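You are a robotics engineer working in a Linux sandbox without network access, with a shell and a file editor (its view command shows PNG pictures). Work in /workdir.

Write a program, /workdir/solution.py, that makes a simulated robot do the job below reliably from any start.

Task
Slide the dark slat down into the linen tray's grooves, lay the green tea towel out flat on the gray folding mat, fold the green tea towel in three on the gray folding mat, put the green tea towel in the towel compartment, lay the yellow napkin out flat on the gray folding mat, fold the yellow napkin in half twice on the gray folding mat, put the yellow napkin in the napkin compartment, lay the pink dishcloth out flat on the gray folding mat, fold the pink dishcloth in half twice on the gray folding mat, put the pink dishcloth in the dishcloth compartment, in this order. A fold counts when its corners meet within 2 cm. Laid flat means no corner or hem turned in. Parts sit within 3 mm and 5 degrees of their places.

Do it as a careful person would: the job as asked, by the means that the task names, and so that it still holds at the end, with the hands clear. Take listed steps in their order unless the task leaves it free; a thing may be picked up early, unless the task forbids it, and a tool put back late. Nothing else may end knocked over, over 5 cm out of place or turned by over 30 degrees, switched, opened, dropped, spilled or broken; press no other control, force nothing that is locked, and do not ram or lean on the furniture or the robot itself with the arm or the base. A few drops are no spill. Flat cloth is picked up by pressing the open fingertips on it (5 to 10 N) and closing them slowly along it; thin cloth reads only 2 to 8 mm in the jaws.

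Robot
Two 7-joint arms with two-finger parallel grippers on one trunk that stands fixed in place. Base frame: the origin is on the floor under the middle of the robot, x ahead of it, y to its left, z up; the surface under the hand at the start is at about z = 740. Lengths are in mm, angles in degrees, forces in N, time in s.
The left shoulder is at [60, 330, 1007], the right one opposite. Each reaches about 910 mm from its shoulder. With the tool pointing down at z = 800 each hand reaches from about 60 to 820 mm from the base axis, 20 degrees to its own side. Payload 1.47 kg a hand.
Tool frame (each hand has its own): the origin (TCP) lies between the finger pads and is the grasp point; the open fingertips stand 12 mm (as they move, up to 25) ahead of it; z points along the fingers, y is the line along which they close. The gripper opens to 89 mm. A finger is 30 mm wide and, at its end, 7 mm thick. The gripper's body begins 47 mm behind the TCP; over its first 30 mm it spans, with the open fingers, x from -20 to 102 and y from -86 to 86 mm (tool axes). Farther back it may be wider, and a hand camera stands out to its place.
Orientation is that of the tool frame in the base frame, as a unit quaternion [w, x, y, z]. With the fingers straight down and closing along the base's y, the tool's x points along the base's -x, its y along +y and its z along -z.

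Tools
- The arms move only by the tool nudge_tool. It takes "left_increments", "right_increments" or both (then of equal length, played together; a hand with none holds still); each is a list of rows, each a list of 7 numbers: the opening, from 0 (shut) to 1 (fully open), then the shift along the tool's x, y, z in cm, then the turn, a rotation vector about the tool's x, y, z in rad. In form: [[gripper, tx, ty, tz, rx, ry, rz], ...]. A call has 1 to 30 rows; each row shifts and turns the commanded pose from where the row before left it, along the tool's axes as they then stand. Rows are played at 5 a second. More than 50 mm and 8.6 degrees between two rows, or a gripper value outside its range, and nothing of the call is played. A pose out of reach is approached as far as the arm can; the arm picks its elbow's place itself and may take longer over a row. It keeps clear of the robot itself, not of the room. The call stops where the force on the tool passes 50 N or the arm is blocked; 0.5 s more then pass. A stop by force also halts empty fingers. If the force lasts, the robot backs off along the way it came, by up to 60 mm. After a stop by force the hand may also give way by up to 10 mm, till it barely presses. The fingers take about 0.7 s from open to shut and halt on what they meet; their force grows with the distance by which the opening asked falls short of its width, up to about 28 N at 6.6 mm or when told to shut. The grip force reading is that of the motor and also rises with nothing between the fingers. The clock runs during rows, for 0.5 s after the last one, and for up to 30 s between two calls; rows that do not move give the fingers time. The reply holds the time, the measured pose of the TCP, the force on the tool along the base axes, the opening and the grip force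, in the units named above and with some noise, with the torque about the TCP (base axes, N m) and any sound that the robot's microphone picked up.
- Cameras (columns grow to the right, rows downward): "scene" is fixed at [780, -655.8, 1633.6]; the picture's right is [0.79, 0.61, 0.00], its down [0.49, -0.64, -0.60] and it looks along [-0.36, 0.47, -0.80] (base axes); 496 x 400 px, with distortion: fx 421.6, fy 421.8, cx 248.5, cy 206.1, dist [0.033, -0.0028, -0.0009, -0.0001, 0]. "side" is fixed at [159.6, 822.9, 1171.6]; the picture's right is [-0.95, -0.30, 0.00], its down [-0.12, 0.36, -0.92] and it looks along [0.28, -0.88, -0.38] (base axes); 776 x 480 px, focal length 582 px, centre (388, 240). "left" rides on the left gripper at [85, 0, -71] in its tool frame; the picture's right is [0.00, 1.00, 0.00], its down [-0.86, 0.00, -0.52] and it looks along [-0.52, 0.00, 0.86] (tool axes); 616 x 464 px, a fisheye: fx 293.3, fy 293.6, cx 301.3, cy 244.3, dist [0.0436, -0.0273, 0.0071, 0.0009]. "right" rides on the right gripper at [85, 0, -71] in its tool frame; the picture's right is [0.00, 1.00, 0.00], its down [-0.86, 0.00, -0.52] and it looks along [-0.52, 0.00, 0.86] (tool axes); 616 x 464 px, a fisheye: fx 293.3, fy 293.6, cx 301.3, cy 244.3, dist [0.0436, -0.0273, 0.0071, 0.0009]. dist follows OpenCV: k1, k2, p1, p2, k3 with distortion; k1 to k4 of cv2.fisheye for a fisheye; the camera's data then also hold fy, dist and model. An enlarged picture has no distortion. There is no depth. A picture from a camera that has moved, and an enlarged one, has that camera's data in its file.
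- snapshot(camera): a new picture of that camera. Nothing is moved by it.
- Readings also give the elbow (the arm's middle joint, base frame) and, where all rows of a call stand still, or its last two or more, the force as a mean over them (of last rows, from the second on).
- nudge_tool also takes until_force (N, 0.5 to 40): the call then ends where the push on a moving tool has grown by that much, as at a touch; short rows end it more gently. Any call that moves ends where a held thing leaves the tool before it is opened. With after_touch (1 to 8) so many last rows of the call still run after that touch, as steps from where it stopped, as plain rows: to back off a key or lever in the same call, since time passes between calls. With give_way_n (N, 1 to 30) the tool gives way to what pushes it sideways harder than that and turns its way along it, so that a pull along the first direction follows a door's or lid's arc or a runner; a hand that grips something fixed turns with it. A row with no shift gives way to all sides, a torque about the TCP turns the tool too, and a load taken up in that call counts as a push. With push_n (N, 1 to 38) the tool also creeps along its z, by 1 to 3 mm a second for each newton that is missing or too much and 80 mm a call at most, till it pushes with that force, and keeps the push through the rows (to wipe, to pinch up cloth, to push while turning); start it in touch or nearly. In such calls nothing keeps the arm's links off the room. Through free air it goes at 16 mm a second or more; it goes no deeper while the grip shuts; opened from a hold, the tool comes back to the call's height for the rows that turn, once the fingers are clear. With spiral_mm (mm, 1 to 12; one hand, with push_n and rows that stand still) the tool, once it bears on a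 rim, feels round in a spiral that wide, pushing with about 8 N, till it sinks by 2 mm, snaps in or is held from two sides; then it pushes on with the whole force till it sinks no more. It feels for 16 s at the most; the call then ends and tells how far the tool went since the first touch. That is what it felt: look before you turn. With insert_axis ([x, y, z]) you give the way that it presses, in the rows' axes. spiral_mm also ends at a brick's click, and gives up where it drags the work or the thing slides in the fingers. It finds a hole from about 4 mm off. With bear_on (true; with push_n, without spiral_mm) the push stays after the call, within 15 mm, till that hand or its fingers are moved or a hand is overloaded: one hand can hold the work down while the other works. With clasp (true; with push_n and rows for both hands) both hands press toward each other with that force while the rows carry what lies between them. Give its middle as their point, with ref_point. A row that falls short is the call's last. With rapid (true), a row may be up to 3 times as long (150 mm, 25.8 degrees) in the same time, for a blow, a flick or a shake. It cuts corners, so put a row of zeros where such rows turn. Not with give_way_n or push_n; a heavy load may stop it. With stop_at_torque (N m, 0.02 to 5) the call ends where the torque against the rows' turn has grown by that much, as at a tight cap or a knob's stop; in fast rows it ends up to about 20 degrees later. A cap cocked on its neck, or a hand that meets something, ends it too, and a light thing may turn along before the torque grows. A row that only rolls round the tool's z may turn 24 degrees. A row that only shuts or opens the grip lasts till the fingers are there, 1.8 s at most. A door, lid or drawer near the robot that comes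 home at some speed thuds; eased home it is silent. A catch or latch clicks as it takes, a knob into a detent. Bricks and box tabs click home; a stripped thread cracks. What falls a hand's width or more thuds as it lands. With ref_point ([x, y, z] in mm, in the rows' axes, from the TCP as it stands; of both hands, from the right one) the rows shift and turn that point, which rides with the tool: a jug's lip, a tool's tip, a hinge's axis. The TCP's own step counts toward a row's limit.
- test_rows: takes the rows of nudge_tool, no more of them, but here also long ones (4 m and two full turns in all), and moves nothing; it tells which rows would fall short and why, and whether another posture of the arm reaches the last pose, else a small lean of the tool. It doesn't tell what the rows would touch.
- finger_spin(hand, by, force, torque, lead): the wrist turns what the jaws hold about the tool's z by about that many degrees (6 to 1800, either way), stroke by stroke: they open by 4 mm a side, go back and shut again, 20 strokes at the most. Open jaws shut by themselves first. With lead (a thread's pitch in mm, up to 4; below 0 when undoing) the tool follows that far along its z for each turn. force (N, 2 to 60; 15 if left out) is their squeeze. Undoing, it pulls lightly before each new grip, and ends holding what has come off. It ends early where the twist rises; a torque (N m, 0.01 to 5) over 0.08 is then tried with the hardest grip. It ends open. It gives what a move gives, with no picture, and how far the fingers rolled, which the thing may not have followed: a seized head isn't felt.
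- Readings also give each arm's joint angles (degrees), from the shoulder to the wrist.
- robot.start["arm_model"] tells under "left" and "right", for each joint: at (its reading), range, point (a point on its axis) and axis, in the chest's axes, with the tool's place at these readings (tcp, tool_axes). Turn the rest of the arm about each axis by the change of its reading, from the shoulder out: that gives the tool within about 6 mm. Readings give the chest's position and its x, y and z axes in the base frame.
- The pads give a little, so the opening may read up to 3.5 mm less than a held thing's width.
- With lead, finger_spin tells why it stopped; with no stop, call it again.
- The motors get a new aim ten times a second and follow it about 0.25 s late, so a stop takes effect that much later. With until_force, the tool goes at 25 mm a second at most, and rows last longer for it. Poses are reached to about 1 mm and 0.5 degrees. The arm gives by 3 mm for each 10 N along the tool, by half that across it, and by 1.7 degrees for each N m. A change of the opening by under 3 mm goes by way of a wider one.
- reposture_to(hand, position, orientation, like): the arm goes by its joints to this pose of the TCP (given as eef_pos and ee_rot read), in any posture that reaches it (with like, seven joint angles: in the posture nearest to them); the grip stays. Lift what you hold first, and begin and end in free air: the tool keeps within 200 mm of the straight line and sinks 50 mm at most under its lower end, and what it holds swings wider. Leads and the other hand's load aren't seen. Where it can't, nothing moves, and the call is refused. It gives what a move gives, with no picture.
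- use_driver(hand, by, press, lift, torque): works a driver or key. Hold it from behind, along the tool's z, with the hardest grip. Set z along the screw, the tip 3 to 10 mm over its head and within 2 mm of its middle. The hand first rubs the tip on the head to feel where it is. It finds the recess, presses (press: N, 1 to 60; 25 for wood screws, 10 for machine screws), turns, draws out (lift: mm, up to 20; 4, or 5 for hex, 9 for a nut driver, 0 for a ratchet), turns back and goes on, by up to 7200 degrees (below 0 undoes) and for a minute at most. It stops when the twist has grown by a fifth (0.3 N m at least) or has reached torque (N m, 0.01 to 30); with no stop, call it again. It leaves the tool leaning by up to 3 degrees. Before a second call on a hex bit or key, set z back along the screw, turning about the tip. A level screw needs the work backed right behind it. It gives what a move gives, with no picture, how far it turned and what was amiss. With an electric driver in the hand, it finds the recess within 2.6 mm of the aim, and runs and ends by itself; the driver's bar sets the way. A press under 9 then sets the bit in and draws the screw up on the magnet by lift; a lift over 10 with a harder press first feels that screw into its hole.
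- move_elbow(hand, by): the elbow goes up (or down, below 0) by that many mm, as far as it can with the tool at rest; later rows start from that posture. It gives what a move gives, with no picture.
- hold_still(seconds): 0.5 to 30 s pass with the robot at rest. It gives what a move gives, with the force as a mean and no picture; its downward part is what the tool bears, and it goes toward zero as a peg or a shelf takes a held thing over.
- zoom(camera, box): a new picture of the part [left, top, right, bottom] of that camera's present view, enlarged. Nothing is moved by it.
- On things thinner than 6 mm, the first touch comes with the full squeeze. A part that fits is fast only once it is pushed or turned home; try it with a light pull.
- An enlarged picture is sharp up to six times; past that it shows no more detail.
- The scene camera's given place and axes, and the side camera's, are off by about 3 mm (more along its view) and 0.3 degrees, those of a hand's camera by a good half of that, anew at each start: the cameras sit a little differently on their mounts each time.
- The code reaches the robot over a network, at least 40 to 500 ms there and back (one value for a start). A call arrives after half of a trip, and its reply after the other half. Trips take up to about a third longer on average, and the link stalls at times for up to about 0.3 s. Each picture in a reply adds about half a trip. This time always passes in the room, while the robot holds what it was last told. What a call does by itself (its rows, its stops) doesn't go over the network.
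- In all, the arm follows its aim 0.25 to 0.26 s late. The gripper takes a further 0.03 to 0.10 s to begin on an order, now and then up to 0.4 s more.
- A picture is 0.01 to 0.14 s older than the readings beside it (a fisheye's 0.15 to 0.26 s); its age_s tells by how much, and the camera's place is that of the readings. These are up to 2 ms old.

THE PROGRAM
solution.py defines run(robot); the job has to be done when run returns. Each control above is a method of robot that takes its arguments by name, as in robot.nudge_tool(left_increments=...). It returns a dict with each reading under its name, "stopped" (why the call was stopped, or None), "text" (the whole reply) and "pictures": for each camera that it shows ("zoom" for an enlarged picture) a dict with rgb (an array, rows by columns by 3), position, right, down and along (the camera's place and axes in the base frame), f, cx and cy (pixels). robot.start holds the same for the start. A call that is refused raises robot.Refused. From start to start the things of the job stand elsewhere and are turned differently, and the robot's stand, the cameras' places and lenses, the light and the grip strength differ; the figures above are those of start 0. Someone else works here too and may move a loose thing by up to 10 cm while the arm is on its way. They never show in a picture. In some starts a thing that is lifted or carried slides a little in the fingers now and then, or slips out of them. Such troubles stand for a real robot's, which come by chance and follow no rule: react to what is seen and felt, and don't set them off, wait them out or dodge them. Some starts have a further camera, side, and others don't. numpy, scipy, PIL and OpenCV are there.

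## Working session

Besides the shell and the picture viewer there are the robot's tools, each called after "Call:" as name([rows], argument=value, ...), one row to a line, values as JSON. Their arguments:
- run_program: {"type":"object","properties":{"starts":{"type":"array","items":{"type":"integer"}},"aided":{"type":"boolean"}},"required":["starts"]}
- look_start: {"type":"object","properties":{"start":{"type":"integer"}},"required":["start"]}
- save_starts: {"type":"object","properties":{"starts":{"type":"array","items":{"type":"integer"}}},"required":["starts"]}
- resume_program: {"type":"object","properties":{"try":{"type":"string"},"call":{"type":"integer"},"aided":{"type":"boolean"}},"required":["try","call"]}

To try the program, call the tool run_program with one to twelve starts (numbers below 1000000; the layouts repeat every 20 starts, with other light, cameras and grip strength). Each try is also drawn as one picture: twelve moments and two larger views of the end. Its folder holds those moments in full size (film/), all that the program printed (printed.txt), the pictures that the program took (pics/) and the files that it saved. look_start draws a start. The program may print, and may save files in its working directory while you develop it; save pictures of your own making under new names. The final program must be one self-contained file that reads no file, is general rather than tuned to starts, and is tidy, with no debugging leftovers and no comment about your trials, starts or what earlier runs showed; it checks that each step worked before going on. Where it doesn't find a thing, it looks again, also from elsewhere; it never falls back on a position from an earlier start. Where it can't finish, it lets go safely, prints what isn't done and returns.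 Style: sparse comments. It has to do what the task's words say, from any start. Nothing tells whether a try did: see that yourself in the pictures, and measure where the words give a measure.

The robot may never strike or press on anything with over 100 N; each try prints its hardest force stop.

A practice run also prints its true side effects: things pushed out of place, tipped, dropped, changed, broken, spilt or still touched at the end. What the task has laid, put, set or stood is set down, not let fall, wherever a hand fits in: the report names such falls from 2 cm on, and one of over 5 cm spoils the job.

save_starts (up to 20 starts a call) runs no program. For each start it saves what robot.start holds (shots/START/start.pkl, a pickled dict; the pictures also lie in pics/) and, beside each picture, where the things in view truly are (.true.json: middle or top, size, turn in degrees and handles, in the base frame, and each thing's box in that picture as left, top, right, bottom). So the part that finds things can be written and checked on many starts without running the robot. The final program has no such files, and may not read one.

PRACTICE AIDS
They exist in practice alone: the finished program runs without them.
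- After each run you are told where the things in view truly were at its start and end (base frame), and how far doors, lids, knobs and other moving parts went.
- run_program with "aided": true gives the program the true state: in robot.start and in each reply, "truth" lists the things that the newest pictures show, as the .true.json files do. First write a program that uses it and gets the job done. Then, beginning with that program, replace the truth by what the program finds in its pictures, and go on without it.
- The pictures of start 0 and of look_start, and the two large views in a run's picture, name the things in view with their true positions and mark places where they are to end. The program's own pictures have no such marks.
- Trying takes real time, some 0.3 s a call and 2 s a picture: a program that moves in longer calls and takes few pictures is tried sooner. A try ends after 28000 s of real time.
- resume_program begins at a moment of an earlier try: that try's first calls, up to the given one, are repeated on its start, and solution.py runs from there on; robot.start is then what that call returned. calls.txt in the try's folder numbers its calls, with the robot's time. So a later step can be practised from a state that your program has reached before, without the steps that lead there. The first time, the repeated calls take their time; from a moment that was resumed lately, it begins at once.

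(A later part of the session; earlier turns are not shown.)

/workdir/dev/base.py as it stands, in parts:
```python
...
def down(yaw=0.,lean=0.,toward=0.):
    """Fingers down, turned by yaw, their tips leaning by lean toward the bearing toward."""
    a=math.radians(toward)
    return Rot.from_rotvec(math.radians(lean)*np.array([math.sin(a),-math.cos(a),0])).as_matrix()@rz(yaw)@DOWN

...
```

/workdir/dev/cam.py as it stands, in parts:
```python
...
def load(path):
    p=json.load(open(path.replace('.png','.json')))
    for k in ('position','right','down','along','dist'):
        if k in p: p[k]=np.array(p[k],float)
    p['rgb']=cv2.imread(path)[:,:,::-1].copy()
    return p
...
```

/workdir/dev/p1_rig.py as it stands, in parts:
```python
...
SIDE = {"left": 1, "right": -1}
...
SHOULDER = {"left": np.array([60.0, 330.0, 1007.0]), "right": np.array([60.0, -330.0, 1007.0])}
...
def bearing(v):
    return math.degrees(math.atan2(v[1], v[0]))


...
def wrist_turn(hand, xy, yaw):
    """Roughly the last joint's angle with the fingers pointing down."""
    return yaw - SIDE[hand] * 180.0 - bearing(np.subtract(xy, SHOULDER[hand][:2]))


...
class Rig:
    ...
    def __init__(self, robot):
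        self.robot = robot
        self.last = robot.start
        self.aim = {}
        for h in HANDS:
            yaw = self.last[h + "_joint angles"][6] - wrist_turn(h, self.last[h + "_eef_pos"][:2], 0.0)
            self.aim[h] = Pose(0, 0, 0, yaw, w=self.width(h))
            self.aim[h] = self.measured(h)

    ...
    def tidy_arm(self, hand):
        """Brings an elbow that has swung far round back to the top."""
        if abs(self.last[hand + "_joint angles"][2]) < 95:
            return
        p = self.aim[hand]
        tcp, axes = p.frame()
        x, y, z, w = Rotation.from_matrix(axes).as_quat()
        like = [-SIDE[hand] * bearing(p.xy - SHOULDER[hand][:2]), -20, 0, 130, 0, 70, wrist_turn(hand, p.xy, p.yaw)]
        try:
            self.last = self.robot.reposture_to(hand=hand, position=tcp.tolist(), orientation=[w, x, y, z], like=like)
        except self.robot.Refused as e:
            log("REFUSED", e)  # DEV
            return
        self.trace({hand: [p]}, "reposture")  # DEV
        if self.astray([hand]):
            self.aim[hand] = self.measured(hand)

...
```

Call:
run_program(starts=[0,1,2,3,4,5,6,7,8,9,10,11], aided=true)

```text
start 0: the program crashed; ended at 3 s after 3 calls; force stops 0; side effects: none; picture: runs/010_start0/film.png
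truly, at the start (base frame, mm): dark slat middle [469.0, -489.0, 773.0], turned -6.0 degrees; green tea towel middle [374.0, -418.0, 758.0]; gray folding mat top [401.0, -70.0, 743.0], turned -90.0 degrees; towel compartment top [652.0, -314.0, 746.0], turned -90.0 degrees; yellow napkin middle [387.0, 293.0, 759.0]; napkin compartment top [652.0, -53.0, 746.0], turned -90.0 degrees; pink dishcloth middle [540.0, 346.0, 756.0]; dishcloth compartment top [652.0, 131.0, 746.0], turned -90.0 degrees; linen tray middle [652.0, -130.0, 761.0], turned -90.0 degrees; slat stand middle [469.0, -489.0, 751.0], turned -6.0 degrees
truly, at the end (base frame, mm): dark slat middle [469.0, -489.0, 773.0], turned -6.0 degrees; green tea towel middle [374.0, -418.0, 758.0]; gray folding mat top [401.0, -70.0, 743.0], turned -90.0 degrees; towel compartment top [652.0, -314.0, 746.0], turned -90.0 degrees; yellow napkin middle [387.0, 293.0, 759.0]; napkin compartment top [652.0, -53.0, 746.0], turned -90.0 degrees; pink dishcloth middle [540.0, 346.0, 756.0]; dishcloth compartment top [652.0, 131.0, 746.0], turned -90.0 degrees; slat stand middle [469.0, -489.0, 751.0], turned -6.0 degrees
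Traceback (most recent call last):
  File "solution.py", line 760, in run
    sh=j.flatten(name,h,xy)
  File "solution.py", line 680, in flatten
    sh=s.look(name,h,xy)
  File "solution.py", line 517, in look
    s.rig.travel({h:reaching(h,s.over(h,xy)),OTHER[h]:s.park(OTHER[h])},rest=1)
    ~~~~~~~~~~~~^^^^^^^^^^^^^^^^^^^^^^^^^^^^^^^^^^^^^^^^^^^^^^^^^^^^^^^^^^^^^^^
  File "solution.py", line 215, in travel
    self.go(paths, step=70.0, turn=20.0, rest=rest, rapid=True)
    ~~~~~~~^^^^^^^^^^^^^^^^^^^^^^^^^^^^^^^^^^^^^^^^^^^^^^^^^^^^
  File "solution.py", line 211, in go
    raise Setback(why)
<run_path>.Setback: a hand could not get to its place

start 1: the program crashed; ended at 4 s after 3 calls; force stops 0; side effects: none; picture: runs/010_start1/film.png
truly, at the start (base frame, mm): dark slat middle [500.0, -452.0, 773.0], turned 17.0 degrees; green tea towel middle [374.0, -418.0, 758.0]; gray folding mat top [401.0, -70.0, 743.0], turned -90.0 degrees; towel compartment top [652.0, -314.0, 746.0], turned -90.0 degrees; yellow napkin middle [387.0, 293.0, 759.0]; napkin compartment top [652.0, -53.0, 746.0], turned -90.0 degrees; pink dishcloth middle [540.0, 346.0, 756.0]; dishcloth compartment top [652.0, 131.0, 746.0], turned -90.0 degrees; linen tray middle [652.0, -130.0, 761.0], turned -90.0 degrees; slat stand middle [500.0, -452.0, 751.0], turned 17.0 degrees
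truly, at the end (base frame, mm): dark slat middle [500.0, -452.0, 773.0], turned 17.0 degrees; green tea towel middle [374.0, -418.0, 758.0]; gray folding mat top [401.0, -70.0, 743.0], turned -90.0 degrees; towel compartment top [652.0, -314.0, 746.0], turned -90.0 degrees; yellow napkin middle [387.0, 293.0, 759.0]; napkin compartment top [652.0, -53.0, 746.0], turned -90.0 degrees; pink dishcloth middle [540.0, 346.0, 756.0]; dishcloth compartment top [652.0, 131.0, 746.0], turned -90.0 degrees; slat stand middle [500.0, -452.0, 751.0], turned 17.0 degrees; linen tray middle [652.0, -130.0, 761.0], turned -90.0 degrees
Traceback (most recent call last):
  File "solution.py", line 760, in run
    sh=j.flatten(name,h,xy)
  File "solution.py", line 680, in flatten
    sh=s.look(name,h,xy)
  File "solution.py", line 517, in look
    s.rig.travel({h:reaching(h,s.over(h,xy)),OTHER[h]:s.park(OTHER[h])},rest=1)
    ~~~~~~~~~~~~^^^^^^^^^^^^^^^^^^^^^^^^^^^^^^^^^^^^^^^^^^^^^^^^^^^^^^^^^^^^^^^
  File "solution.py", line 215, in travel
    self.go(paths, step=70.0, turn=20.0, rest=rest, rapid=True)
    ~~~~~~~^^^^^^^^^^^^^^^^^^^^^^^^^^^^^^^^^^^^^^^^^^^^^^^^^^^^
  File "solution.py", line 211, in go
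    raise Setback(why)
<run_path>.Setback: a hand could not get to its place

start 2: the program crashed; ended at 4 s after 3 calls; force stops 0; side effects: none; picture: runs/010_start2/film.png
truly, at the start (base frame, mm): dark slat middle [499.0, -445.0, 773.0], turned -2.0 degrees; green tea towel middle [374.0, -418.0, 758.0]; gray folding mat top [401.0, -70.0, 743.0], turned -90.0 degrees; towel compartment top [652.0, -314.0, 746.0], turned -90.0 degrees; yellow napkin middle [387.0, 293.0, 759.0]; napkin compartment top [652.0, -53.0, 746.0], turned -90.0 degrees; pink dishcloth middle [540.0, 346.0, 756.0]; dishcloth compartment top [652.0, 131.0, 746.0], turned -90.0 degrees; linen tray middle [652.0, -130.0, 761.0], turned -90.0 degrees; slat stand middle [499.0, -445.0, 751.0], turned -2.0 degrees
truly, at the end (base frame, mm): dark slat middle [499.0, -445.0, 773.0], turned -2.0 degrees; green tea towel middle [374.0, -418.0, 758.0]; gray folding mat top [401.0, -70.0, 743.0], turned -90.0 degrees; towel compartment top [652.0, -314.0, 746.0], turned -90.0 degrees; yellow napkin middle [387.0, 293.0, 759.0]; napkin compartment top [652.0, -53.0, 746.0], turned -90.0 degrees; pink dishcloth middle [540.0, 346.0, 756.0]; dishcloth compartment top [652.0, 131.0, 746.0], turned -90.0 degrees; linen tray middle [652.0, -130.0, 761.0], turned -90.0 degrees; slat stand middle [499.0, -445.0, 751.0], turned -2.0 degrees
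Traceback (most recent call last):
  File "solution.py", line 760, in run
    sh=j.flatten(name,h,xy)
  File "solution.py", line 680, in flatten
    sh=s.look(name,h,xy)
  File "solution.py", line 517, in look
    s.rig.travel({h:reaching(h,s.over(h,xy)),OTHER[h]:s.park(OTHER[h])},rest=1)
    ~~~~~~~~~~~~^^^^^^^^^^^^^^^^^^^^^^^^^^^^^^^^^^^^^^^^^^^^^^^^^^^^^^^^^^^^^^^
  File "solution.py", line 215, in travel
    self.go(paths, step=70.0, turn=20.0, rest=rest, rapid=True)
    ~~~~~~~^^^^^^^^^^^^^^^^^^^^^^^^^^^^^^^^^^^^^^^^^^^^^^^^^^^^
  File "solution.py", line 211, in go
    raise Setback(why)
<run_path>.Setback: a hand could not get to its place

start 3: the program crashed; ended at 4 s after 3 calls; force stops 0; side effects: none; picture: runs/010_start3/film.png
truly, at the start (base frame, mm): dark slat middle [469.0, -459.0, 773.0], turned 10.0 degrees; green tea towel middle [374.0, -418.0, 758.0]; gray folding mat top [401.0, -70.0, 743.0], turned -90.0 degrees; towel compartment top [652.0, -314.0, 746.0], turned -90.0 degrees; yellow napkin middle [387.0, 293.0, 759.0]; napkin compartment top [652.0, -53.0, 746.0], turned -90.0 degrees; pink dishcloth middle [540.0, 346.0, 756.0]; dishcloth compartment top [652.0, 131.0, 746.0], turned -90.0 degrees; linen tray middle [652.0, -130.0, 761.0], turned -90.0 degrees
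truly, at the end (base frame, mm): dark slat middle [469.0, -459.0, 773.0], turned 10.0 degrees; green tea towel middle [374.0, -418.0, 758.0]; gray folding mat top [401.0, -70.0, 743.0], turned -90.0 degrees; towel compartment top [652.0, -314.0, 746.0], turned -90.0 degrees; yellow napkin middle [387.0, 293.0, 759.0]; napkin compartment top [652.0, -53.0, 746.0], turned -90.0 degrees; pink dishcloth middle [540.0, 346.0, 756.0]; dishcloth compartment top [652.0, 131.0, 746.0], turned -90.0 degrees; slat stand middle [469.0, -459.0, 751.0], turned 10.0 degrees
Traceback (most recent call last):
  File "solution.py", line 760, in run
    sh=j.flatten(name,h,xy)
  File "solution.py", line 680, in flatten
    sh=s.look(name,h,xy)
  File "solution.py", line 517, in look
    s.rig.travel({h:reaching(h,s.over(h,xy)),OTHER[h]:s.park(OTHER[h])},rest=1)
    ~~~~~~~~~~~~^^^^^^^^^^^^^^^^^^^^^^^^^^^^^^^^^^^^^^^^^^^^^^^^^^^^^^^^^^^^^^^
  File "solution.py", line 215, in travel
    self.go(paths, step=70.0, turn=20.0, rest=rest, rapid=True)
    ~~~~~~~^^^^^^^^^^^^^^^^^^^^^^^^^^^^^^^^^^^^^^^^^^^^^^^^^^^^
  File "solution.py", line 211, in go
    raise Setback(why)
<run_path>.Setback: a hand could not get to its place

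start 4: the program crashed; ended at 4 s after 3 calls; force stops 0; side effects: none; picture: runs/010_start4/film.png
truly, at the start (base frame, mm): dark slat middle [481.0, -468.0, 773.0], turned -5.0 degrees; green tea towel middle [374.0, -418.0, 758.0]; gray folding mat top [401.0, -70.0, 743.0], turned -90.0 degrees; towel compartment top [652.0, -314.0, 746.0], turned -90.0 degrees; yellow napkin middle [387.0, 293.0, 759.0]; napkin compartment top [652.0, -53.0, 746.0], turned -90.0 degrees; pink dishcloth middle [540.0, 346.0, 756.0]; dishcloth compartment top [652.0, 131.0, 746.0], turned -90.0 degrees; linen tray middle [652.0, -130.0, 761.0], turned -90.0 degrees; slat stand middle [481.0, -468.0, 751.0], turned -5.0 degrees
truly, at the end (base frame, mm): dark slat middle [481.0, -468.0, 773.0], turned -5.0 degrees; green tea towel middle [374.0, -418.0, 758.0]; gray folding mat top [401.0, -70.0, 743.0], turned -90.0 degrees; towel compartment top [652.0, -314.0, 746.0], turned -90.0 degrees; yellow napkin middle [387.0, 293.0, 759.0]; napkin compartment top [652.0, -53.0, 746.0], turned -90.0 degrees; pink dishcloth middle [540.0, 346.0, 756.0]; dishcloth compartment top [652.0, 131.0, 746.0], turned -90.0 degrees; slat stand middle [481.0, -468.0, 751.0], turned -5.0 degrees; linen tray middle [652.0, -130.0, 761.0], turned -90.0 degrees
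Traceback (most recent call last):
  File "solution.py", line 760, in run
    sh=j.flatten(name,h,xy)
  File "solution.py", line 680, in flatten
    sh=s.look(name,h,xy)
  File "solution.py", line 517, in look
    s.rig.travel({h:reaching(h,s.over(h,xy)),OTHER[h]:s.park(OTHER[h])},rest=1)
    ~~~~~~~~~~~~^^^^^^^^^^^^^^^^^^^^^^^^^^^^^^^^^^^^^^^^^^^^^^^^^^^^^^^^^^^^^^^
  File "solution.py", line 215, in travel
    self.go(paths, step=70.0, turn=20.0, rest=rest, rapid=True)
    ~~~~~~~^^^^^^^^^^^^^^^^^^^^^^^^^^^^^^^^^^^^^^^^^^^^^^^^^^^^
  File "solution.py", line 211, in go
    raise Setback(why)
<run_path>.Setback: a hand could not get to its place

start 5: the program crashed; ended at 4 s after 3 calls; force stops 0; side effects: none; picture: runs/010_start5/film.png
truly, at the start (base frame, mm): dark slat middle [477.0, -496.0, 773.0], turned -18.0 degrees; green tea towel middle [374.0, -418.0, 758.0]; gray folding mat top [401.0, -70.0, 743.0], turned -90.0 degrees; towel compartment top [652.0, -314.0, 746.0], turned -90.0 degrees; yellow napkin middle [387.0, 293.0, 759.0]; napkin compartment top [652.0, -53.0, 746.0], turned -90.0 degrees; pink dishcloth middle [540.0, 346.0, 756.0]; dishcloth compartment top [652.0, 131.0, 746.0], turned -90.0 degrees; linen tray middle [652.0, -130.0, 761.0], turned -90.0 degrees; slat stand middle [477.0, -496.0, 751.0], turned -18.0 degrees
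truly, at the end (base frame, mm): dark slat middle [477.0, -496.0, 773.0], turned -18.0 degrees; green tea towel middle [374.0, -418.0, 758.0]; gray folding mat top [401.0, -70.0, 743.0], turned -90.0 degrees; towel compartment top [652.0, -314.0, 746.0], turned -90.0 degrees; yellow napkin middle [387.0, 293.0, 759.0]; napkin compartment top [652.0, -53.0, 746.0], turned -90.0 degrees; pink dishcloth middle [540.0, 346.0, 756.0]; dishcloth compartment top [652.0, 131.0, 746.0], turned -90.0 degrees; slat stand middle [477.0, -496.0, 751.0], turned -18.0 degrees; linen tray middle [652.0, -130.0, 761.0], turned -90.0 degrees
Traceback (most recent call last):
  File "solution.py", line 760, in run
    sh=j.flatten(name,h,xy)
  File "solution.py", line 680, in flatten
    sh=s.look(name,h,xy)
  File "solution.py", line 517, in look
    s.rig.travel({h:reaching(h,s.over(h,xy)),OTHER[h]:s.park(OTHER[h])},rest=1)
    ~~~~~~~~~~~~^^^^^^^^^^^^^^^^^^^^^^^^^^^^^^^^^^^^^^^^^^^^^^^^^^^^^^^^^^^^^^^
  File "solution.py", line 215, in travel
    self.go(paths, step=70.0, turn=20.0, rest=rest, rapid=True)
    ~~~~~~~^^^^^^^^^^^^^^^^^^^^^^^^^^^^^^^^^^^^^^^^^^^^^^^^^^^^
  File "solution.py", line 211, in go
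    raise Setback(why)
<run_path>.Setback: a hand could not get to its place

start 6: the program crashed; ended at 3 s after 3 calls; force stops 0; side effects: none; picture: runs/010_start6/film.png
truly, at the start (base frame, mm): dark slat middle [486.0, -482.0, 773.0], turned 18.0 degrees; green tea towel middle [374.0, -418.0, 758.0]; gray folding mat top [401.0, -70.0, 743.0], turned -90.0 degrees; towel compartment top [652.0, -314.0, 746.0], turned -90.0 degrees; yellow napkin middle [387.0, 293.0, 759.0]; napkin compartment top [652.0, -53.0, 746.0], turned -90.0 degrees; pink dishcloth middle [540.0, 346.0, 756.0]; dishcloth compartment top [652.0, 131.0, 746.0], turned -90.0 degrees; linen tray middle [652.0, -130.0, 761.0], turned -90.0 degrees; slat stand middle [486.0, -482.0, 751.0], turned 18.0 degrees
truly, at the end (base frame, mm): dark slat middle [486.0, -482.0, 773.0], turned 18.0 degrees; green tea towel middle [374.0, -418.0, 758.0]; gray folding mat top [401.0, -70.0, 743.0], turned -90.0 degrees; towel compartment top [652.0, -314.0, 746.0], turned -90.0 degrees; yellow napkin middle [387.0, 293.0, 759.0]; napkin compartment top [652.0, -53.0, 746.0], turned -90.0 degrees; pink dishcloth middle [540.0, 346.0, 756.0]; dishcloth compartment top [652.0, 131.0, 746.0], turned -90.0 degrees; slat stand middle [486.0, -482.0, 751.0], turned 18.0 degrees; linen tray middle [652.0, -130.0, 761.0], turned -90.0 degrees
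Traceback (most recent call last):
  File "solution.py", line 760, in run
    sh=j.flatten(name,h,xy)
  File "solution.py", line 680, in flatten
    sh=s.look(name,h,xy)
  File "solution.py", line 517, in look
    s.rig.travel({h:reaching(h,s.over(h,xy)),OTHER[h]:s.park(OTHER[h])},rest=1)
    ~~~~~~~~~~~~^^^^^^^^^^^^^^^^^^^^^^^^^^^^^^^^^^^^^^^^^^^^^^^^^^^^^^^^^^^^^^^
  File "solution.py", line 215, in travel
    self.go(paths, step=70.0, turn=20.0, rest=rest, rapid=True)
    ~~~~~~~^^^^^^^^^^^^^^^^^^^^^^^^^^^^^^^^^^^^^^^^^^^^^^^^^^^^
  File "solution.py", line 211, in go
    raise Setback(why)
<run_path>.Setback: a hand could not get to its place

start 7: the program crashed; ended at 4 s after 3 calls; force stops 0; side effects: none; picture: runs/010_start7/film.png
truly, at the start (base frame, mm): dark slat middle [476.0, -466.0, 773.0], turned -8.0 degrees; green tea towel middle [374.0, -418.0, 758.0]; gray folding mat top [401.0, -70.0, 743.0], turned -90.0 degrees; towel compartment top [652.0, -314.0, 746.0], turned -90.0 degrees; yellow napkin middle [387.0, 293.0, 759.0]; napkin compartment top [652.0, -53.0, 746.0], turned -90.0 degrees; pink dishcloth middle [540.0, 346.0, 756.0]; dishcloth compartment top [652.0, 131.0, 746.0], turned -90.0 degrees; linen tray middle [652.0, -130.0, 761.0], turned -90.0 degrees; slat stand middle [476.0, -466.0, 751.0], turned -8.0 degrees
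truly, at the end (base frame, mm): dark slat middle [476.0, -466.0, 773.0], turned -8.0 degrees; green tea towel middle [374.0, -418.0, 758.0]; gray folding mat top [401.0, -70.0, 743.0], turned -90.0 degrees; towel compartment top [652.0, -314.0, 746.0], turned -90.0 degrees; yellow napkin middle [387.0, 293.0, 759.0]; napkin compartment top [652.0, -53.0, 746.0], turned -90.0 degrees; pink dishcloth middle [540.0, 346.0, 756.0]; dishcloth compartment top [652.0, 131.0, 746.0], turned -90.0 degrees; slat stand middle [476.0, -466.0, 751.0], turned -8.0 degrees; linen tray middle [652.0, -130.0, 761.0], turned -90.0 degrees
Traceback (most recent call last):
  File "solution.py", line 760, in run
    sh=j.flatten(name,h,xy)
  File "solution.py", line 680, in flatten
    sh=s.look(name,h,xy)
  File "solution.py", line 517, in look
    s.rig.travel({h:reaching(h,s.over(h,xy)),OTHER[h]:s.park(OTHER[h])},rest=1)
    ~~~~~~~~~~~~^^^^^^^^^^^^^^^^^^^^^^^^^^^^^^^^^^^^^^^^^^^^^^^^^^^^^^^^^^^^^^^
  File "solution.py", line 215, in travel
    self.go(paths, step=70.0, turn=20.0, rest=rest, rapid=True)
    ~~~~~~~^^^^^^^^^^^^^^^^^^^^^^^^^^^^^^^^^^^^^^^^^^^^^^^^^^^^
  File "solution.py", line 211, in go
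    raise Setback(why)
<run_path>.Setback: a hand could not get to its place

start 8: the program crashed; ended at 4 s after 3 calls; force stops 0; side effects: none; picture: runs/010_start8/film.png
truly, at the start (base frame, mm): dark slat middle [491.0, -445.0, 773.0], turned -8.0 degrees; green tea towel middle [374.0, -418.0, 758.0]; gray folding mat top [401.0, -70.0, 743.0], turned -90.0 degrees; towel compartment top [652.0, -314.0, 746.0], turned -90.0 degrees; yellow napkin middle [387.0, 293.0, 759.0]; napkin compartment top [652.0, -53.0, 746.0], turned -90.0 degrees; pink dishcloth middle [540.0, 346.0, 756.0]; dishcloth compartment top [652.0, 131.0, 746.0], turned -90.0 degrees; linen tray middle [652.0, -130.0, 761.0], turned -90.0 degrees; slat stand middle [491.0, -445.0, 751.0], turned -8.0 degrees
truly, at the end (base frame, mm): dark slat middle [491.0, -445.0, 773.0], turned -8.0 degrees; green tea towel middle [374.0, -418.0, 758.0]; gray folding mat top [401.0, -70.0, 743.0], turned -90.0 degrees; towel compartment top [652.0, -314.0, 746.0], turned -90.0 degrees; yellow napkin middle [387.0, 293.0, 759.0]; napkin compartment top [652.0, -53.0, 746.0], turned -90.0 degrees; pink dishcloth middle [540.0, 346.0, 756.0]; dishcloth compartment top [652.0, 131.0, 746.0], turned -90.0 degrees; slat stand middle [491.0, -445.0, 751.0], turned -8.0 degrees; linen tray middle [652.0, -130.0, 761.0], turned -90.0 degrees
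Traceback (most recent call last):
  File "solution.py", line 760, in run
    sh=j.flatten(name,h,xy)
  File "solution.py", line 680, in flatten
    sh=s.look(name,h,xy)
  File "solution.py", line 517, in look
    s.rig.travel({h:reaching(h,s.over(h,xy)),OTHER[h]:s.park(OTHER[h])},rest=1)
    ~~~~~~~~~~~~^^^^^^^^^^^^^^^^^^^^^^^^^^^^^^^^^^^^^^^^^^^^^^^^^^^^^^^^^^^^^^^
  File "solution.py", line 215, in travel
    self.go(paths, step=70.0, turn=20.0, rest=rest, rapid=True)
    ~~~~~~~^^^^^^^^^^^^^^^^^^^^^^^^^^^^^^^^^^^^^^^^^^^^^^^^^^^^
  File "solution.py", line 211, in go
    raise Setback(why)
<run_path>.Setback: a hand could not get to its place

start 9: the program crashed; ended at 3 s after 3 calls; force stops 0; side effects: none; picture: runs/010_start9/film.png
truly, at the start (base frame, mm): dark slat middle [457.0, -454.0, 773.0], turned 0.0 degrees; green tea towel middle [374.0, -418.0, 758.0]; gray folding mat top [401.0, -70.0, 743.0], turned -90.0 degrees; towel compartment top [652.0, -314.0, 746.0], turned -90.0 degrees; yellow napkin middle [387.0, 293.0, 759.0]; napkin compartment top [652.0, -53.0, 746.0], turned -90.0 degrees; pink dishcloth middle [540.0, 346.0, 756.0]; dishcloth compartment top [652.0, 131.0, 746.0], turned -90.0 degrees; linen tray middle [652.0, -130.0, 761.0], turned -90.0 degrees; slat stand middle [457.0, -454.0, 751.0], turned 0.0 degrees
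truly, at the end (base frame, mm): dark slat middle [457.0, -454.0, 773.0], turned 0.0 degrees; green tea towel middle [374.0, -418.0, 758.0]; gray folding mat top [401.0, -70.0, 743.0], turned -90.0 degrees; towel compartment top [652.0, -314.0, 746.0], turned -90.0 degrees; yellow napkin middle [387.0, 293.0, 759.0]; napkin compartment top [652.0, -53.0, 746.0], turned -90.0 degrees; pink dishcloth middle [540.0, 346.0, 756.0]; dishcloth compartment top [652.0, 131.0, 746.0], turned -90.0 degrees; slat stand middle [457.0, -454.0, 751.0], turned 0.0 degrees; linen tray middle [652.0, -130.0, 761.0], turned -90.0 degrees
Traceback (most recent call last):
  File "solution.py", line 760, in run
    sh=j.flatten(name,h,xy)
  File "solution.py", line 680, in flatten
    sh=s.look(name,h,xy)
  File "solution.py", line 517, in look
    s.rig.travel({h:reaching(h,s.over(h,xy)),OTHER[h]:s.park(OTHER[h])},rest=1)
    ~~~~~~~~~~~~^^^^^^^^^^^^^^^^^^^^^^^^^^^^^^^^^^^^^^^^^^^^^^^^^^^^^^^^^^^^^^^
  File "solution.py", line 215, in travel
    self.go(paths, step=70.0, turn=20.0, rest=rest, rapid=True)
    ~~~~~~~^^^^^^^^^^^^^^^^^^^^^^^^^^^^^^^^^^^^^^^^^^^^^^^^^^^^
  File "solution.py", line 211, in go
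    raise Setback(why)
<run_path>.Setback: a hand could not get to its place

start 10: the program crashed; ended at 4 s after 3 calls; force stops 0; side effects: none; picture: runs/010_start10/film.png
truly, at the start (base frame, mm): dark slat middle [485.0, -435.0, 773.0], turned -1.0 degrees; green tea towel middle [374.0, -418.0, 758.0]; gray folding mat top [401.0, -70.0, 743.0], turned -90.0 degrees; towel compartment top [652.0, -314.0, 746.0], turned -90.0 degrees; yellow napkin middle [387.0, 293.0, 759.0]; napkin compartment top [652.0, -53.0, 746.0], turned -90.0 degrees; pink dishcloth middle [540.0, 346.0, 756.0]; dishcloth compartment top [652.0, 131.0, 746.0], turned -90.0 degrees; linen tray middle [652.0, -130.0, 761.0], turned -90.0 degrees
truly, at the end (base frame, mm): dark slat middle [485.0, -435.0, 773.0], turned -1.0 degrees; green tea towel middle [374.0, -418.0, 758.0]; gray folding mat top [401.0, -70.0, 743.0], turned -90.0 degrees; towel compartment top [652.0, -314.0, 746.0], turned -90.0 degrees; yellow napkin middle [387.0, 293.0, 759.0]; napkin compartment top [652.0, -53.0, 746.0], turned -90.0 degrees; pink dishcloth middle [540.0, 346.0, 756.0]; dishcloth compartment top [652.0, 131.0, 746.0], turned -90.0 degrees; slat stand middle [485.0, -435.0, 751.0], turned -1.0 degrees; linen tray middle [652.0, -130.0, 761.0], turned -90.0 degrees
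Traceback (most recent call last):
  File "solution.py", line 760, in run
    sh=j.flatten(name,h,xy)
  File "solution.py", line 680, in flatten
    sh=s.look(name,h,xy)
  File "solution.py", line 517, in look
    s.rig.travel({h:reaching(h,s.over(h,xy)),OTHER[h]:s.park(OTHER[h])},rest=1)
    ~~~~~~~~~~~~^^^^^^^^^^^^^^^^^^^^^^^^^^^^^^^^^^^^^^^^^^^^^^^^^^^^^^^^^^^^^^^
  File "solution.py", line 215, in travel
    self.go(paths, step=70.0, turn=20.0, rest=rest, rapid=True)
    ~~~~~~~^^^^^^^^^^^^^^^^^^^^^^^^^^^^^^^^^^^^^^^^^^^^^^^^^^^^
  File "solution.py", line 211, in go
    raise Setback(why)
<run_path>.Setback: a hand could not get to its place

start 11: the program crashed; ended at 5 s after 3 calls; force stops 0; side effects: none; picture: runs/010_start11/film.png
truly, at the start (base frame, mm): dark slat middle [491.0, -431.0, 773.0], turned -7.0 degrees; green tea towel middle [374.0, -418.0, 758.0]; gray folding mat top [401.0, -70.0, 743.0], turned -90.0 degrees; towel compartment top [652.0, -314.0, 746.0], turned -90.0 degrees; yellow napkin middle [387.0, 293.0, 759.0]; napkin compartment top [652.0, -53.0, 746.0], turned -90.0 degrees; pink dishcloth middle [540.0, 346.0, 756.0]; dishcloth compartment top [652.0, 131.0, 746.0], turned -90.0 degrees; linen tray middle [652.0, -130.0, 761.0], turned -90.0 degrees; slat stand middle [491.0, -431.0, 751.0], turned -7.0 degrees
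truly, at the end (base frame, mm): dark slat middle [491.0, -431.0, 773.0], turned -7.0 degrees; green tea towel middle [374.0, -418.0, 758.0]; gray folding mat top [401.0, -70.0, 743.0], turned -90.0 degrees; towel compartment top [652.0, -314.0, 746.0], turned -90.0 degrees; yellow napkin middle [387.0, 293.0, 759.0]; napkin compartment top [652.0, -53.0, 746.0], turned -90.0 degrees; pink dishcloth middle [540.0, 346.0, 756.0]; dishcloth compartment top [652.0, 131.0, 746.0], turned -90.0 degrees; linen tray middle [652.0, -130.0, 761.0], turned -90.0 degrees; slat stand middle [491.0, -431.0, 751.0], turned -7.0 degrees
Traceback (most recent call last):
  File "solution.py", line 760, in run
    sh=j.flatten(name,h,xy)
  File "solution.py", line 680, in flatten
    sh=s.look(name,h,xy)
  File "solution.py", line 517, in look
    s.rig.travel({h:reaching(h,s.over(h,xy)),OTHER[h]:s.park(OTHER[h])},rest=1)
    ~~~~~~~~~~~~^^^^^^^^^^^^^^^^^^^^^^^^^^^^^^^^^^^^^^^^^^^^^^^^^^^^^^^^^^^^^^^
  File "solution.py", line 215, in travel
    self.go(paths, step=70.0, turn=20.0, rest=rest, rapid=True)
    ~~~~~~~^^^^^^^^^^^^^^^^^^^^^^^^^^^^^^^^^^^^^^^^^^^^^^^^^^^^
  File "solution.py", line 211, in go
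    raise Setback(why)
<run_path>.Setback: a hand could not get to its place
```

```bash
cd /workdir; cat runs/010_start0/log.txt; cat runs/010_start1/log.txt; cat runs/010_start0/calls.txt | cut -c1-300; cat dev/mock.py; cat /tmp/t.py; head -5 runs/006_start0/log.txt; grep -n "def park\|def over\|def look" -A3 dev/job5.py dev/e5.py | head -40
```

```text
  2.1 n11 r [310, -400, 1040, -180, 12, 0, 89] err [49.1, 90.7, 13.9, -90.6] F [-0.4, 0.5, 0.1] w 89.0 q [145, -103, -17, 122, -59, 156, -175] | l [400, 290, 980, 180, 0, 0, 89] err [13.0, -49.5, 27.8, -71.9] F [0.5, -0.1, 0.9] w 88.6 q [21, -22, -6, 128, -2, 74, -56] STOP astray // right hand out of reach, approached as far as the arm can: row 6 (row 6: the arm would meet the robot's body; short by 22.0 mm and 18.0 degrees) / left joints allow a turn about the tool's z of: [190.0, -300.0] / right joints allow a turn about the tool's z of: [360.0, 0.0]
  3.4 n11 r [310, -400, 1040, -180, 12, 0, 89] err [49.0, 90.6, 13.9, -90.9] F [-0.0, -0.3, 0.1] w 89.0 q [145, -103, -18, 122, -59, 156, -175] | l [400, 290, 980, 180, 0, 0, 89] err [13.2, -49.9, 27.9, -72.2] F [0.1, 0.2, -0.1] w 88.6 q [21, -22, -6, 128, -2, 74, -56] STOP a hand could not get to its place // 
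  2.6 n11 l [330, 300, 1040, 180, 12, 0, 89] err [63.9, -91.5, -18.9, -107.9] F [0.5, 0.0, 0.2] w 88.9 q [27, -29, -5, 132, -4, 72, -84] | r [400, -370, 980, -180, 0, 0, 89] err [56.5, 101.3, -15.3, -112.2] F [0.1, 0.7, 0.0] w 88.7 q [143, -112, -34, 119, -85, 149, -176] STOP astray // right hand out of reach, approached as far as the arm can: row 4 (row 4: the arm would meet the robot's body; short by 5.0 mm and 5.0 degrees) / left joints allow a turn about the tool's z of: [160.0, -330.0] / right joints allow a turn about the tool's z of: [360.0, 0.0]
  4.1 n11 l [330, 300, 1040, 180, 12, 0, 89] err [63.8, -92.3, -18.7, -108.2] F [0.0, -0.1, 0.1] w 88.9 q [27, -28, -5, 132, -4, 72, -84] | r [400, -370, 980, -180, 0, 0, 89] err [56.1, 100.2, -14.1, -112.4] F [0.1, 0.1, -0.0] w 88.7 q [142, -111, -34, 118, -85, 149, -175] STOP a hand could not get to its place // 
1 0.2 s snapshot
2 2.1 s nudge_tool
3 3.4 s hold_still
"""Kinematic stand-in for the robot: catches program errors before a real try."""
import pickle,json,numpy as np,cv2,math
from scipy.spatial.transform import Rotation as R
COL={'green':(70,120,60),'yellow':(200,160,45),'pink':(205,120,135)}
class Refused(Exception): pass
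class Mock:
    Refused=Refused
    def __init__(s,start,script):
        s.start=pickle.load(open(f'/workdir/shots/{start}/start.pkl','rb'))
        s.start['truth']=json.load(open(f'/workdir/shots/{start}/pics/000_scene.true.json'))['things']
        s.p={};s.r={};s.w={};s.t=0;s.script=list(script);s.k=0
        for h in('left','right'):
            s.p[h]=np.array(s.start[h+'_eef_pos'],float);w,x,y,z=s.start[h+'_ee_rot'];s.r[h]=R.from_quat([x,y,z,w]).as_matrix();s.w[h]=89
        s.rays={}
    def reply(s,stopped=None):
        o={'time_s':s.t,'stopped':stopped,'text':'x','pictures':{}}
        for h in s.p:
            x,y,z,w=R.from_matrix(s.r[h]).as_quat();o[h+'_eef_pos']=s.p[h].tolist();o[h+'_ee_rot']=[w,x,y,z];o[h+'_width']=max(s.w[h],2.)
            o[h+'_force']=[0,0,6 if s.p[h][2]<778 else 0];o[h+'_joint angles']=[0]*7;o[h+'_grip_force']=10;o[h+'_moment']=[0,0,0]
        return o
    def nudge_tool(s,left_increments=None,right_increments=None,rapid=False,until_force=None,**k):
        n=0
        for h,rows in(('left',left_increments),('right',right_increments)):
            if not rows: continue
            assert 1<=len(rows)<=30; assert n in(0,len(rows)); n=len(rows)
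            was=s.w[h]
            for r in rows[:2] if until_force else rows:
                m=3 if rapid else 1
                assert np.isfinite(r).all() and np.linalg.norm(r[1:4])<=5*m and np.linalg.norm(r[4:])<=math.radians(8.6*m) and 0<=r[0]<=1,r
                s.p[h]=s.p[h]+s.r[h]@np.array(r[1:4])*10;s.r[h]=s.r[h]@R.from_rotvec(r[4:]).as_matrix();s.w[h]=r[0]*89
                if was<1 and s.w[h]>5 and s.p[h][2]<790: s.opened=True
                was=s.w[h]
        s.t+=n*.2+.6
        return s.reply('force' if until_force else None)
    def hold_still(s,seconds): s.t+=seconds; return s.reply()
    def zoom(s,camera,box): return {'pictures':{}}
    def snapshot(s,camera):
        if getattr(s,'opened',0): s.k=min(s.k+1,len(s.script)-1); s.opened=False
        pic=dict(s.start['pictures'][camera])
        if camera in s.p:
            A=s.r[camera];pic['position']=s.p[camera]+A@[85,0,-71];pic['right']=A@[0,1,0];pic['down']=A@[-.855,0,-.518];pic['along']=A@[-.518,0,.855]
            if camera not in s.rays:
                v,u=np.mgrid[:464,:616];a=(u-pic['cx'])/pic['f'];b=(v-pic['cy'])/pic['fy'];td=np.hypot(a,b)+1e-9;t=td.copy()
                for i in range(8): t=td/(1+sum(k*t**(2*j+2) for j,k in enumerate(pic['dist'])))
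                s.rays[camera]=np.dstack([a/td*np.sin(t),b/td*np.sin(t),np.cos(t)])
            d=s.rays[camera]@np.array([pic['right'],pic['down'],pic['along']]);q=pic['position']+d*((745-pic['position'][2])/np.minimum(d[...,2],-1e-3))[...,None]
            tex=np.full((1000,1400,3),90,np.uint8)
            for name,poly in s.script[s.k]: cv2.fillPoly(tex,[np.int32(np.array(poly)[:,::-1]+[700,0])],COL[name])
            pic['rgb']=cv2.remap(tex,np.float32(q[...,1]+700),np.float32(q[...,0]),cv2.INTER_LINEAR,borderValue=(90,90,90))
        return {'pictures':{camera:pic}}
def rect(c,a,b,deg=0):
    t=math.radians(deg);M=np.array([[math.cos(t),-math.sin(t)],[math.sin(t),math.cos(t)]])
    return np.array(c)+np.array([[-a,-b],[a,-b],[a,b],[-a,b]])/2@M.T
import sys,os; sys.path.insert(0,'/workdir/dev'); os.makedirs('/tmp/mk',exist_ok=True); os.chdir('/tmp/mk')
from mock import *
src=open('/workdir/solution.py').read()
for idx in range(12):
    name='GYKGYKGYKYYK'[idx]; n={'G':'green','Y':'yellow','K':'pink'}[name]
    heap={'G':rect((374,-418),110,170,10),'Y':rect((387,293),120,170,30),'K':rect((540,346),80,170,0)}[name]
    cone=[[390,-250],[310,0],[480,120],[500,-40]] if idx%2 else rect((400,-70),240,200,25*idx)
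    seq=[heap,cone]+([rect((400,-70),270,420,2),rect((400,-210),270,140),rect((652,-314),140,270)] if name=='G' else [rect((400,-70),260,260,3),rect((400,-70),130,260,0 if idx in (4,5,7,11) else 90),rect((400,-70),130,130),rect((652,-53 if name=='Y' else 131),130,130)])
    g={}; exec(src,g); m=Mock(idx,[[(n,p)] for p in seq])
    old=g['Rig'].rows
    def rows(chain,old=old):
        return old(chain)
    oplan=g['Rig'].plan
    def plan(self,*a):
        c=oplan(self,*a)
        for h,ps in c.items():
            j=max(abs(g['wrist_turn'](h,p.xy,p.yaw)) for p in ps[1:]); st=max(g['stretch_of'](h,p) for p in ps[1:])
            if j>155 or st>642: print('  LIMIT',idx,h,round(j),round(st),np.round(ps[-1]))
        return c
    g['Rig'].plan=plan
    g['run'](m); print(idx,n,round(m.t),m.k)
  2.9 n11 r [310, -400, 1040, -180, 12, 0, 89] err [-0.3, -0.8, 0.0, -0.2] F [-0.4, 0.7, 0.1] w 89.0 q [10, -59, -17, 146, -15, 80, 1] | l [400, 290, 980, 200, 0, 0, 89] err [0.0, -0.7, 0.4, 0.3] F [0.5, -0.1, 1.0] w 88.6 q [2, -26, 4, 136, 2, 70, 26] 
LOOK 0 green area 21371.0 True quad [130. 177. 125. 214.] misfit 31.1 [ 376. -412.] [([304.0, -488.0], 93, (95, 50)), ([382.0, -525.0], 132, (35, 90)), ([421.0, -517.0], 111, (45, 40)), ([439.0, -435.0], 142, (85, 30)), ([429.0, -357.0], 146, (85, 90)), ([359.0, -296.0], 68, (35, 25)), ([332.0, -348.0], 149, (70, 25)), ([309.0, -432.0], 154, (20, 80))]
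  4.8 n4 r [321, -478, 840, -239, 0, 0, 36] err [0.2, -0.1, 1.0, 0.0] F [-0.4, 0.7, 1.1] w 35.6 q [-8, -26, -22, 158, -13, 47, 40] 
  6.7 n6 r [321, -478, 739, -239, 0, 0, 36] err [0.2, -0.9, 2.7, 0.1] F [-0.6, 1.5, 7.5] w 35.8 q [-4, -6, -27, 164, -6, 21, 34] 
  8.1 n4 r [320, -477, 740, -239, 0, 0, 0] err [2.2, -2.2, 3.9, 0.3] F [-0.6, 0.1, 11.1] w 5.4 q [-4, -6, -27, 164, -7, 22, 35] 
dev/job5.py:14:    def park(s,h): return Pose(400,SIDE[h]*330-40,980,SIDE[h]*200,w=s.rig.aim[h].w)
dev/job5.py:15:    def over(s,h,xy,z=1040): return Pose(xy[0]-70,xy[1],z,SIDE[h]*180,12,0,89)
dev/job5.py:16:    def look(s,name,h='right',xy=MATC):
dev/job5.py-17-        s.rig.travel({h:reaching(h,s.over(h,xy)),OTHER[h]:s.park(OTHER[h])},rest=1)
dev/job5.py-18-        pl=s.plan(h,(xy[0]-200,xy[0]+260,xy[1]-340,xy[1]+340),745)
dev/job5.py-19-        sh=Shape(pl,pl.cloth_mask(name)); q=sh.quad=Quad(sh)
--
dev/e5.py:13:    def park(s,h): return Pose(400,SIDE[h]*330-40,980,SIDE[h]*200,w=s.rig.aim[h].w)
dev/e5.py:14:    def over(s,h,xy,z=1040): return Pose(xy[0]-70,xy[1],z,SIDE[h]*180,12,0,89)
dev/e5.py:15:    def look(s,name,h='right',xy=MATC):
dev/e5.py-16-        s.rig.travel({h:reaching(h,s.over(h,xy)),OTHER[h]:s.park(OTHER[h])},rest=1)
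dev/e5.py-17-        pl=s.plan(h,(xy[0]-200,xy[0]+260,xy[1]-340,xy[1]+340),745)
dev/e5.py-18-        sh=Shape(pl,pl.cloth_mask(name)); q=sh.quad=Quad(sh)
```

```bash
cd /workdir; python3 - <<'E'
s=open('dev/p1_rig.py').read()
s=s.replace('yaw = self.last[h + "_joint angles"][6] - wrist_turn(','yaw = SIDE[h] * self.last[h + "_joint angles"][6] - wrist_turn(')
s=s.replace('''like = [-SIDE[hand] * bearing(p.xy - SHOULDER[hand][:2]), -20, 0, 130, 0, 70, wrist_turn(hand, p.xy, p.yaw)]''','''like = [-SIDE[hand] * bearing(p.xy - SHOULDER[hand][:2]), -20, 0, 130, 0, 70,
                SIDE[hand] * wrist_turn(hand, p.xy, p.yaw)]''')
s=s.replace("Roughly the last joint's angle with the fingers pointing down.","Roughly how far the last joint is from its middle, with the fingers pointing down.")
open('dev/p1_rig.py','w').write(s)
E
cat dev/p[0-9]_*.py dev/e7.py > solution.py; python3 /tmp/t.py 2>&1 | tail -30
python3 - <<'E'
import pickle,sys,os
os.chdir('/tmp/mk')
g={}; exec(open('/workdir/solution.py').read(),g)
class R: pass
for i in range(20):
    r=R(); r.start=pickle.load(open(f'/workdir/shots/{i}/start.pkl','rb'))
    rig=g['Rig'](r); print(i,[(round(rig.aim[h].yaw),round(r.start[h+'_joint angles'][6]),round(g['wrist_turn'](h,rig.aim[h].xy,rig.aim[h].yaw))) for h in ('left','right')],end='; ')
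E
```

```text
0 green 79 4
1 yellow 100 5
2 pink 102 5
3 green 81 4
4 yellow 90 5
  LIMIT 5 right 155 436 [ 400. -370.  980. -180.    0.    0.   88.]
5 pink 93 5
6 green 79 4
7 yellow 91 5
8 pink 101 5
9 yellow 100 5
10 yellow 100 5
11 pink 92 5
0 [(0, -153, -156), (0, -139, 162)]; 1 [(0, -152, -154), (0, -158, 165)]; 2 [(0, -151, -153), (0, -139, 167)]; 3 [(0, -138, -145), (0, -140, 148)]; 4 [(0, -148, -153), (0, -140, 158)]; 5 [(0, -157, -158), (0, -162, 172)]; 6 [(0, -154, -158), (0, -139, 159)]; 7 [(0, -153, -156), (0, -139, 160)]; 8 [(0, -153, -155), (0, -139, 158)]; 9 [(0, -154, -158), (0, -149, 168)]; 10 [(0, -145, -160), (0, -139, 148)]; 11 [(0, -154, -158), (0, -137, 168)]; 12 [(0, -152, -155), (0, -136, 165)]; 13 [(0, -139, -145), (0, -148, 177)]; 14 [(0, -155, -161), (0, -138, 161)]; 15 [(0, -139, -148), (0, -152, 177)]; 16 [(0, -151, -153), (0, -139, 147)]; 17 [(0, -153, -156), (0, -139, 159)]; 18 [(0, -150, -152), (0, -136, 165)]; 19 [(0, -152, -155), (0, -157, 170)]; 
```

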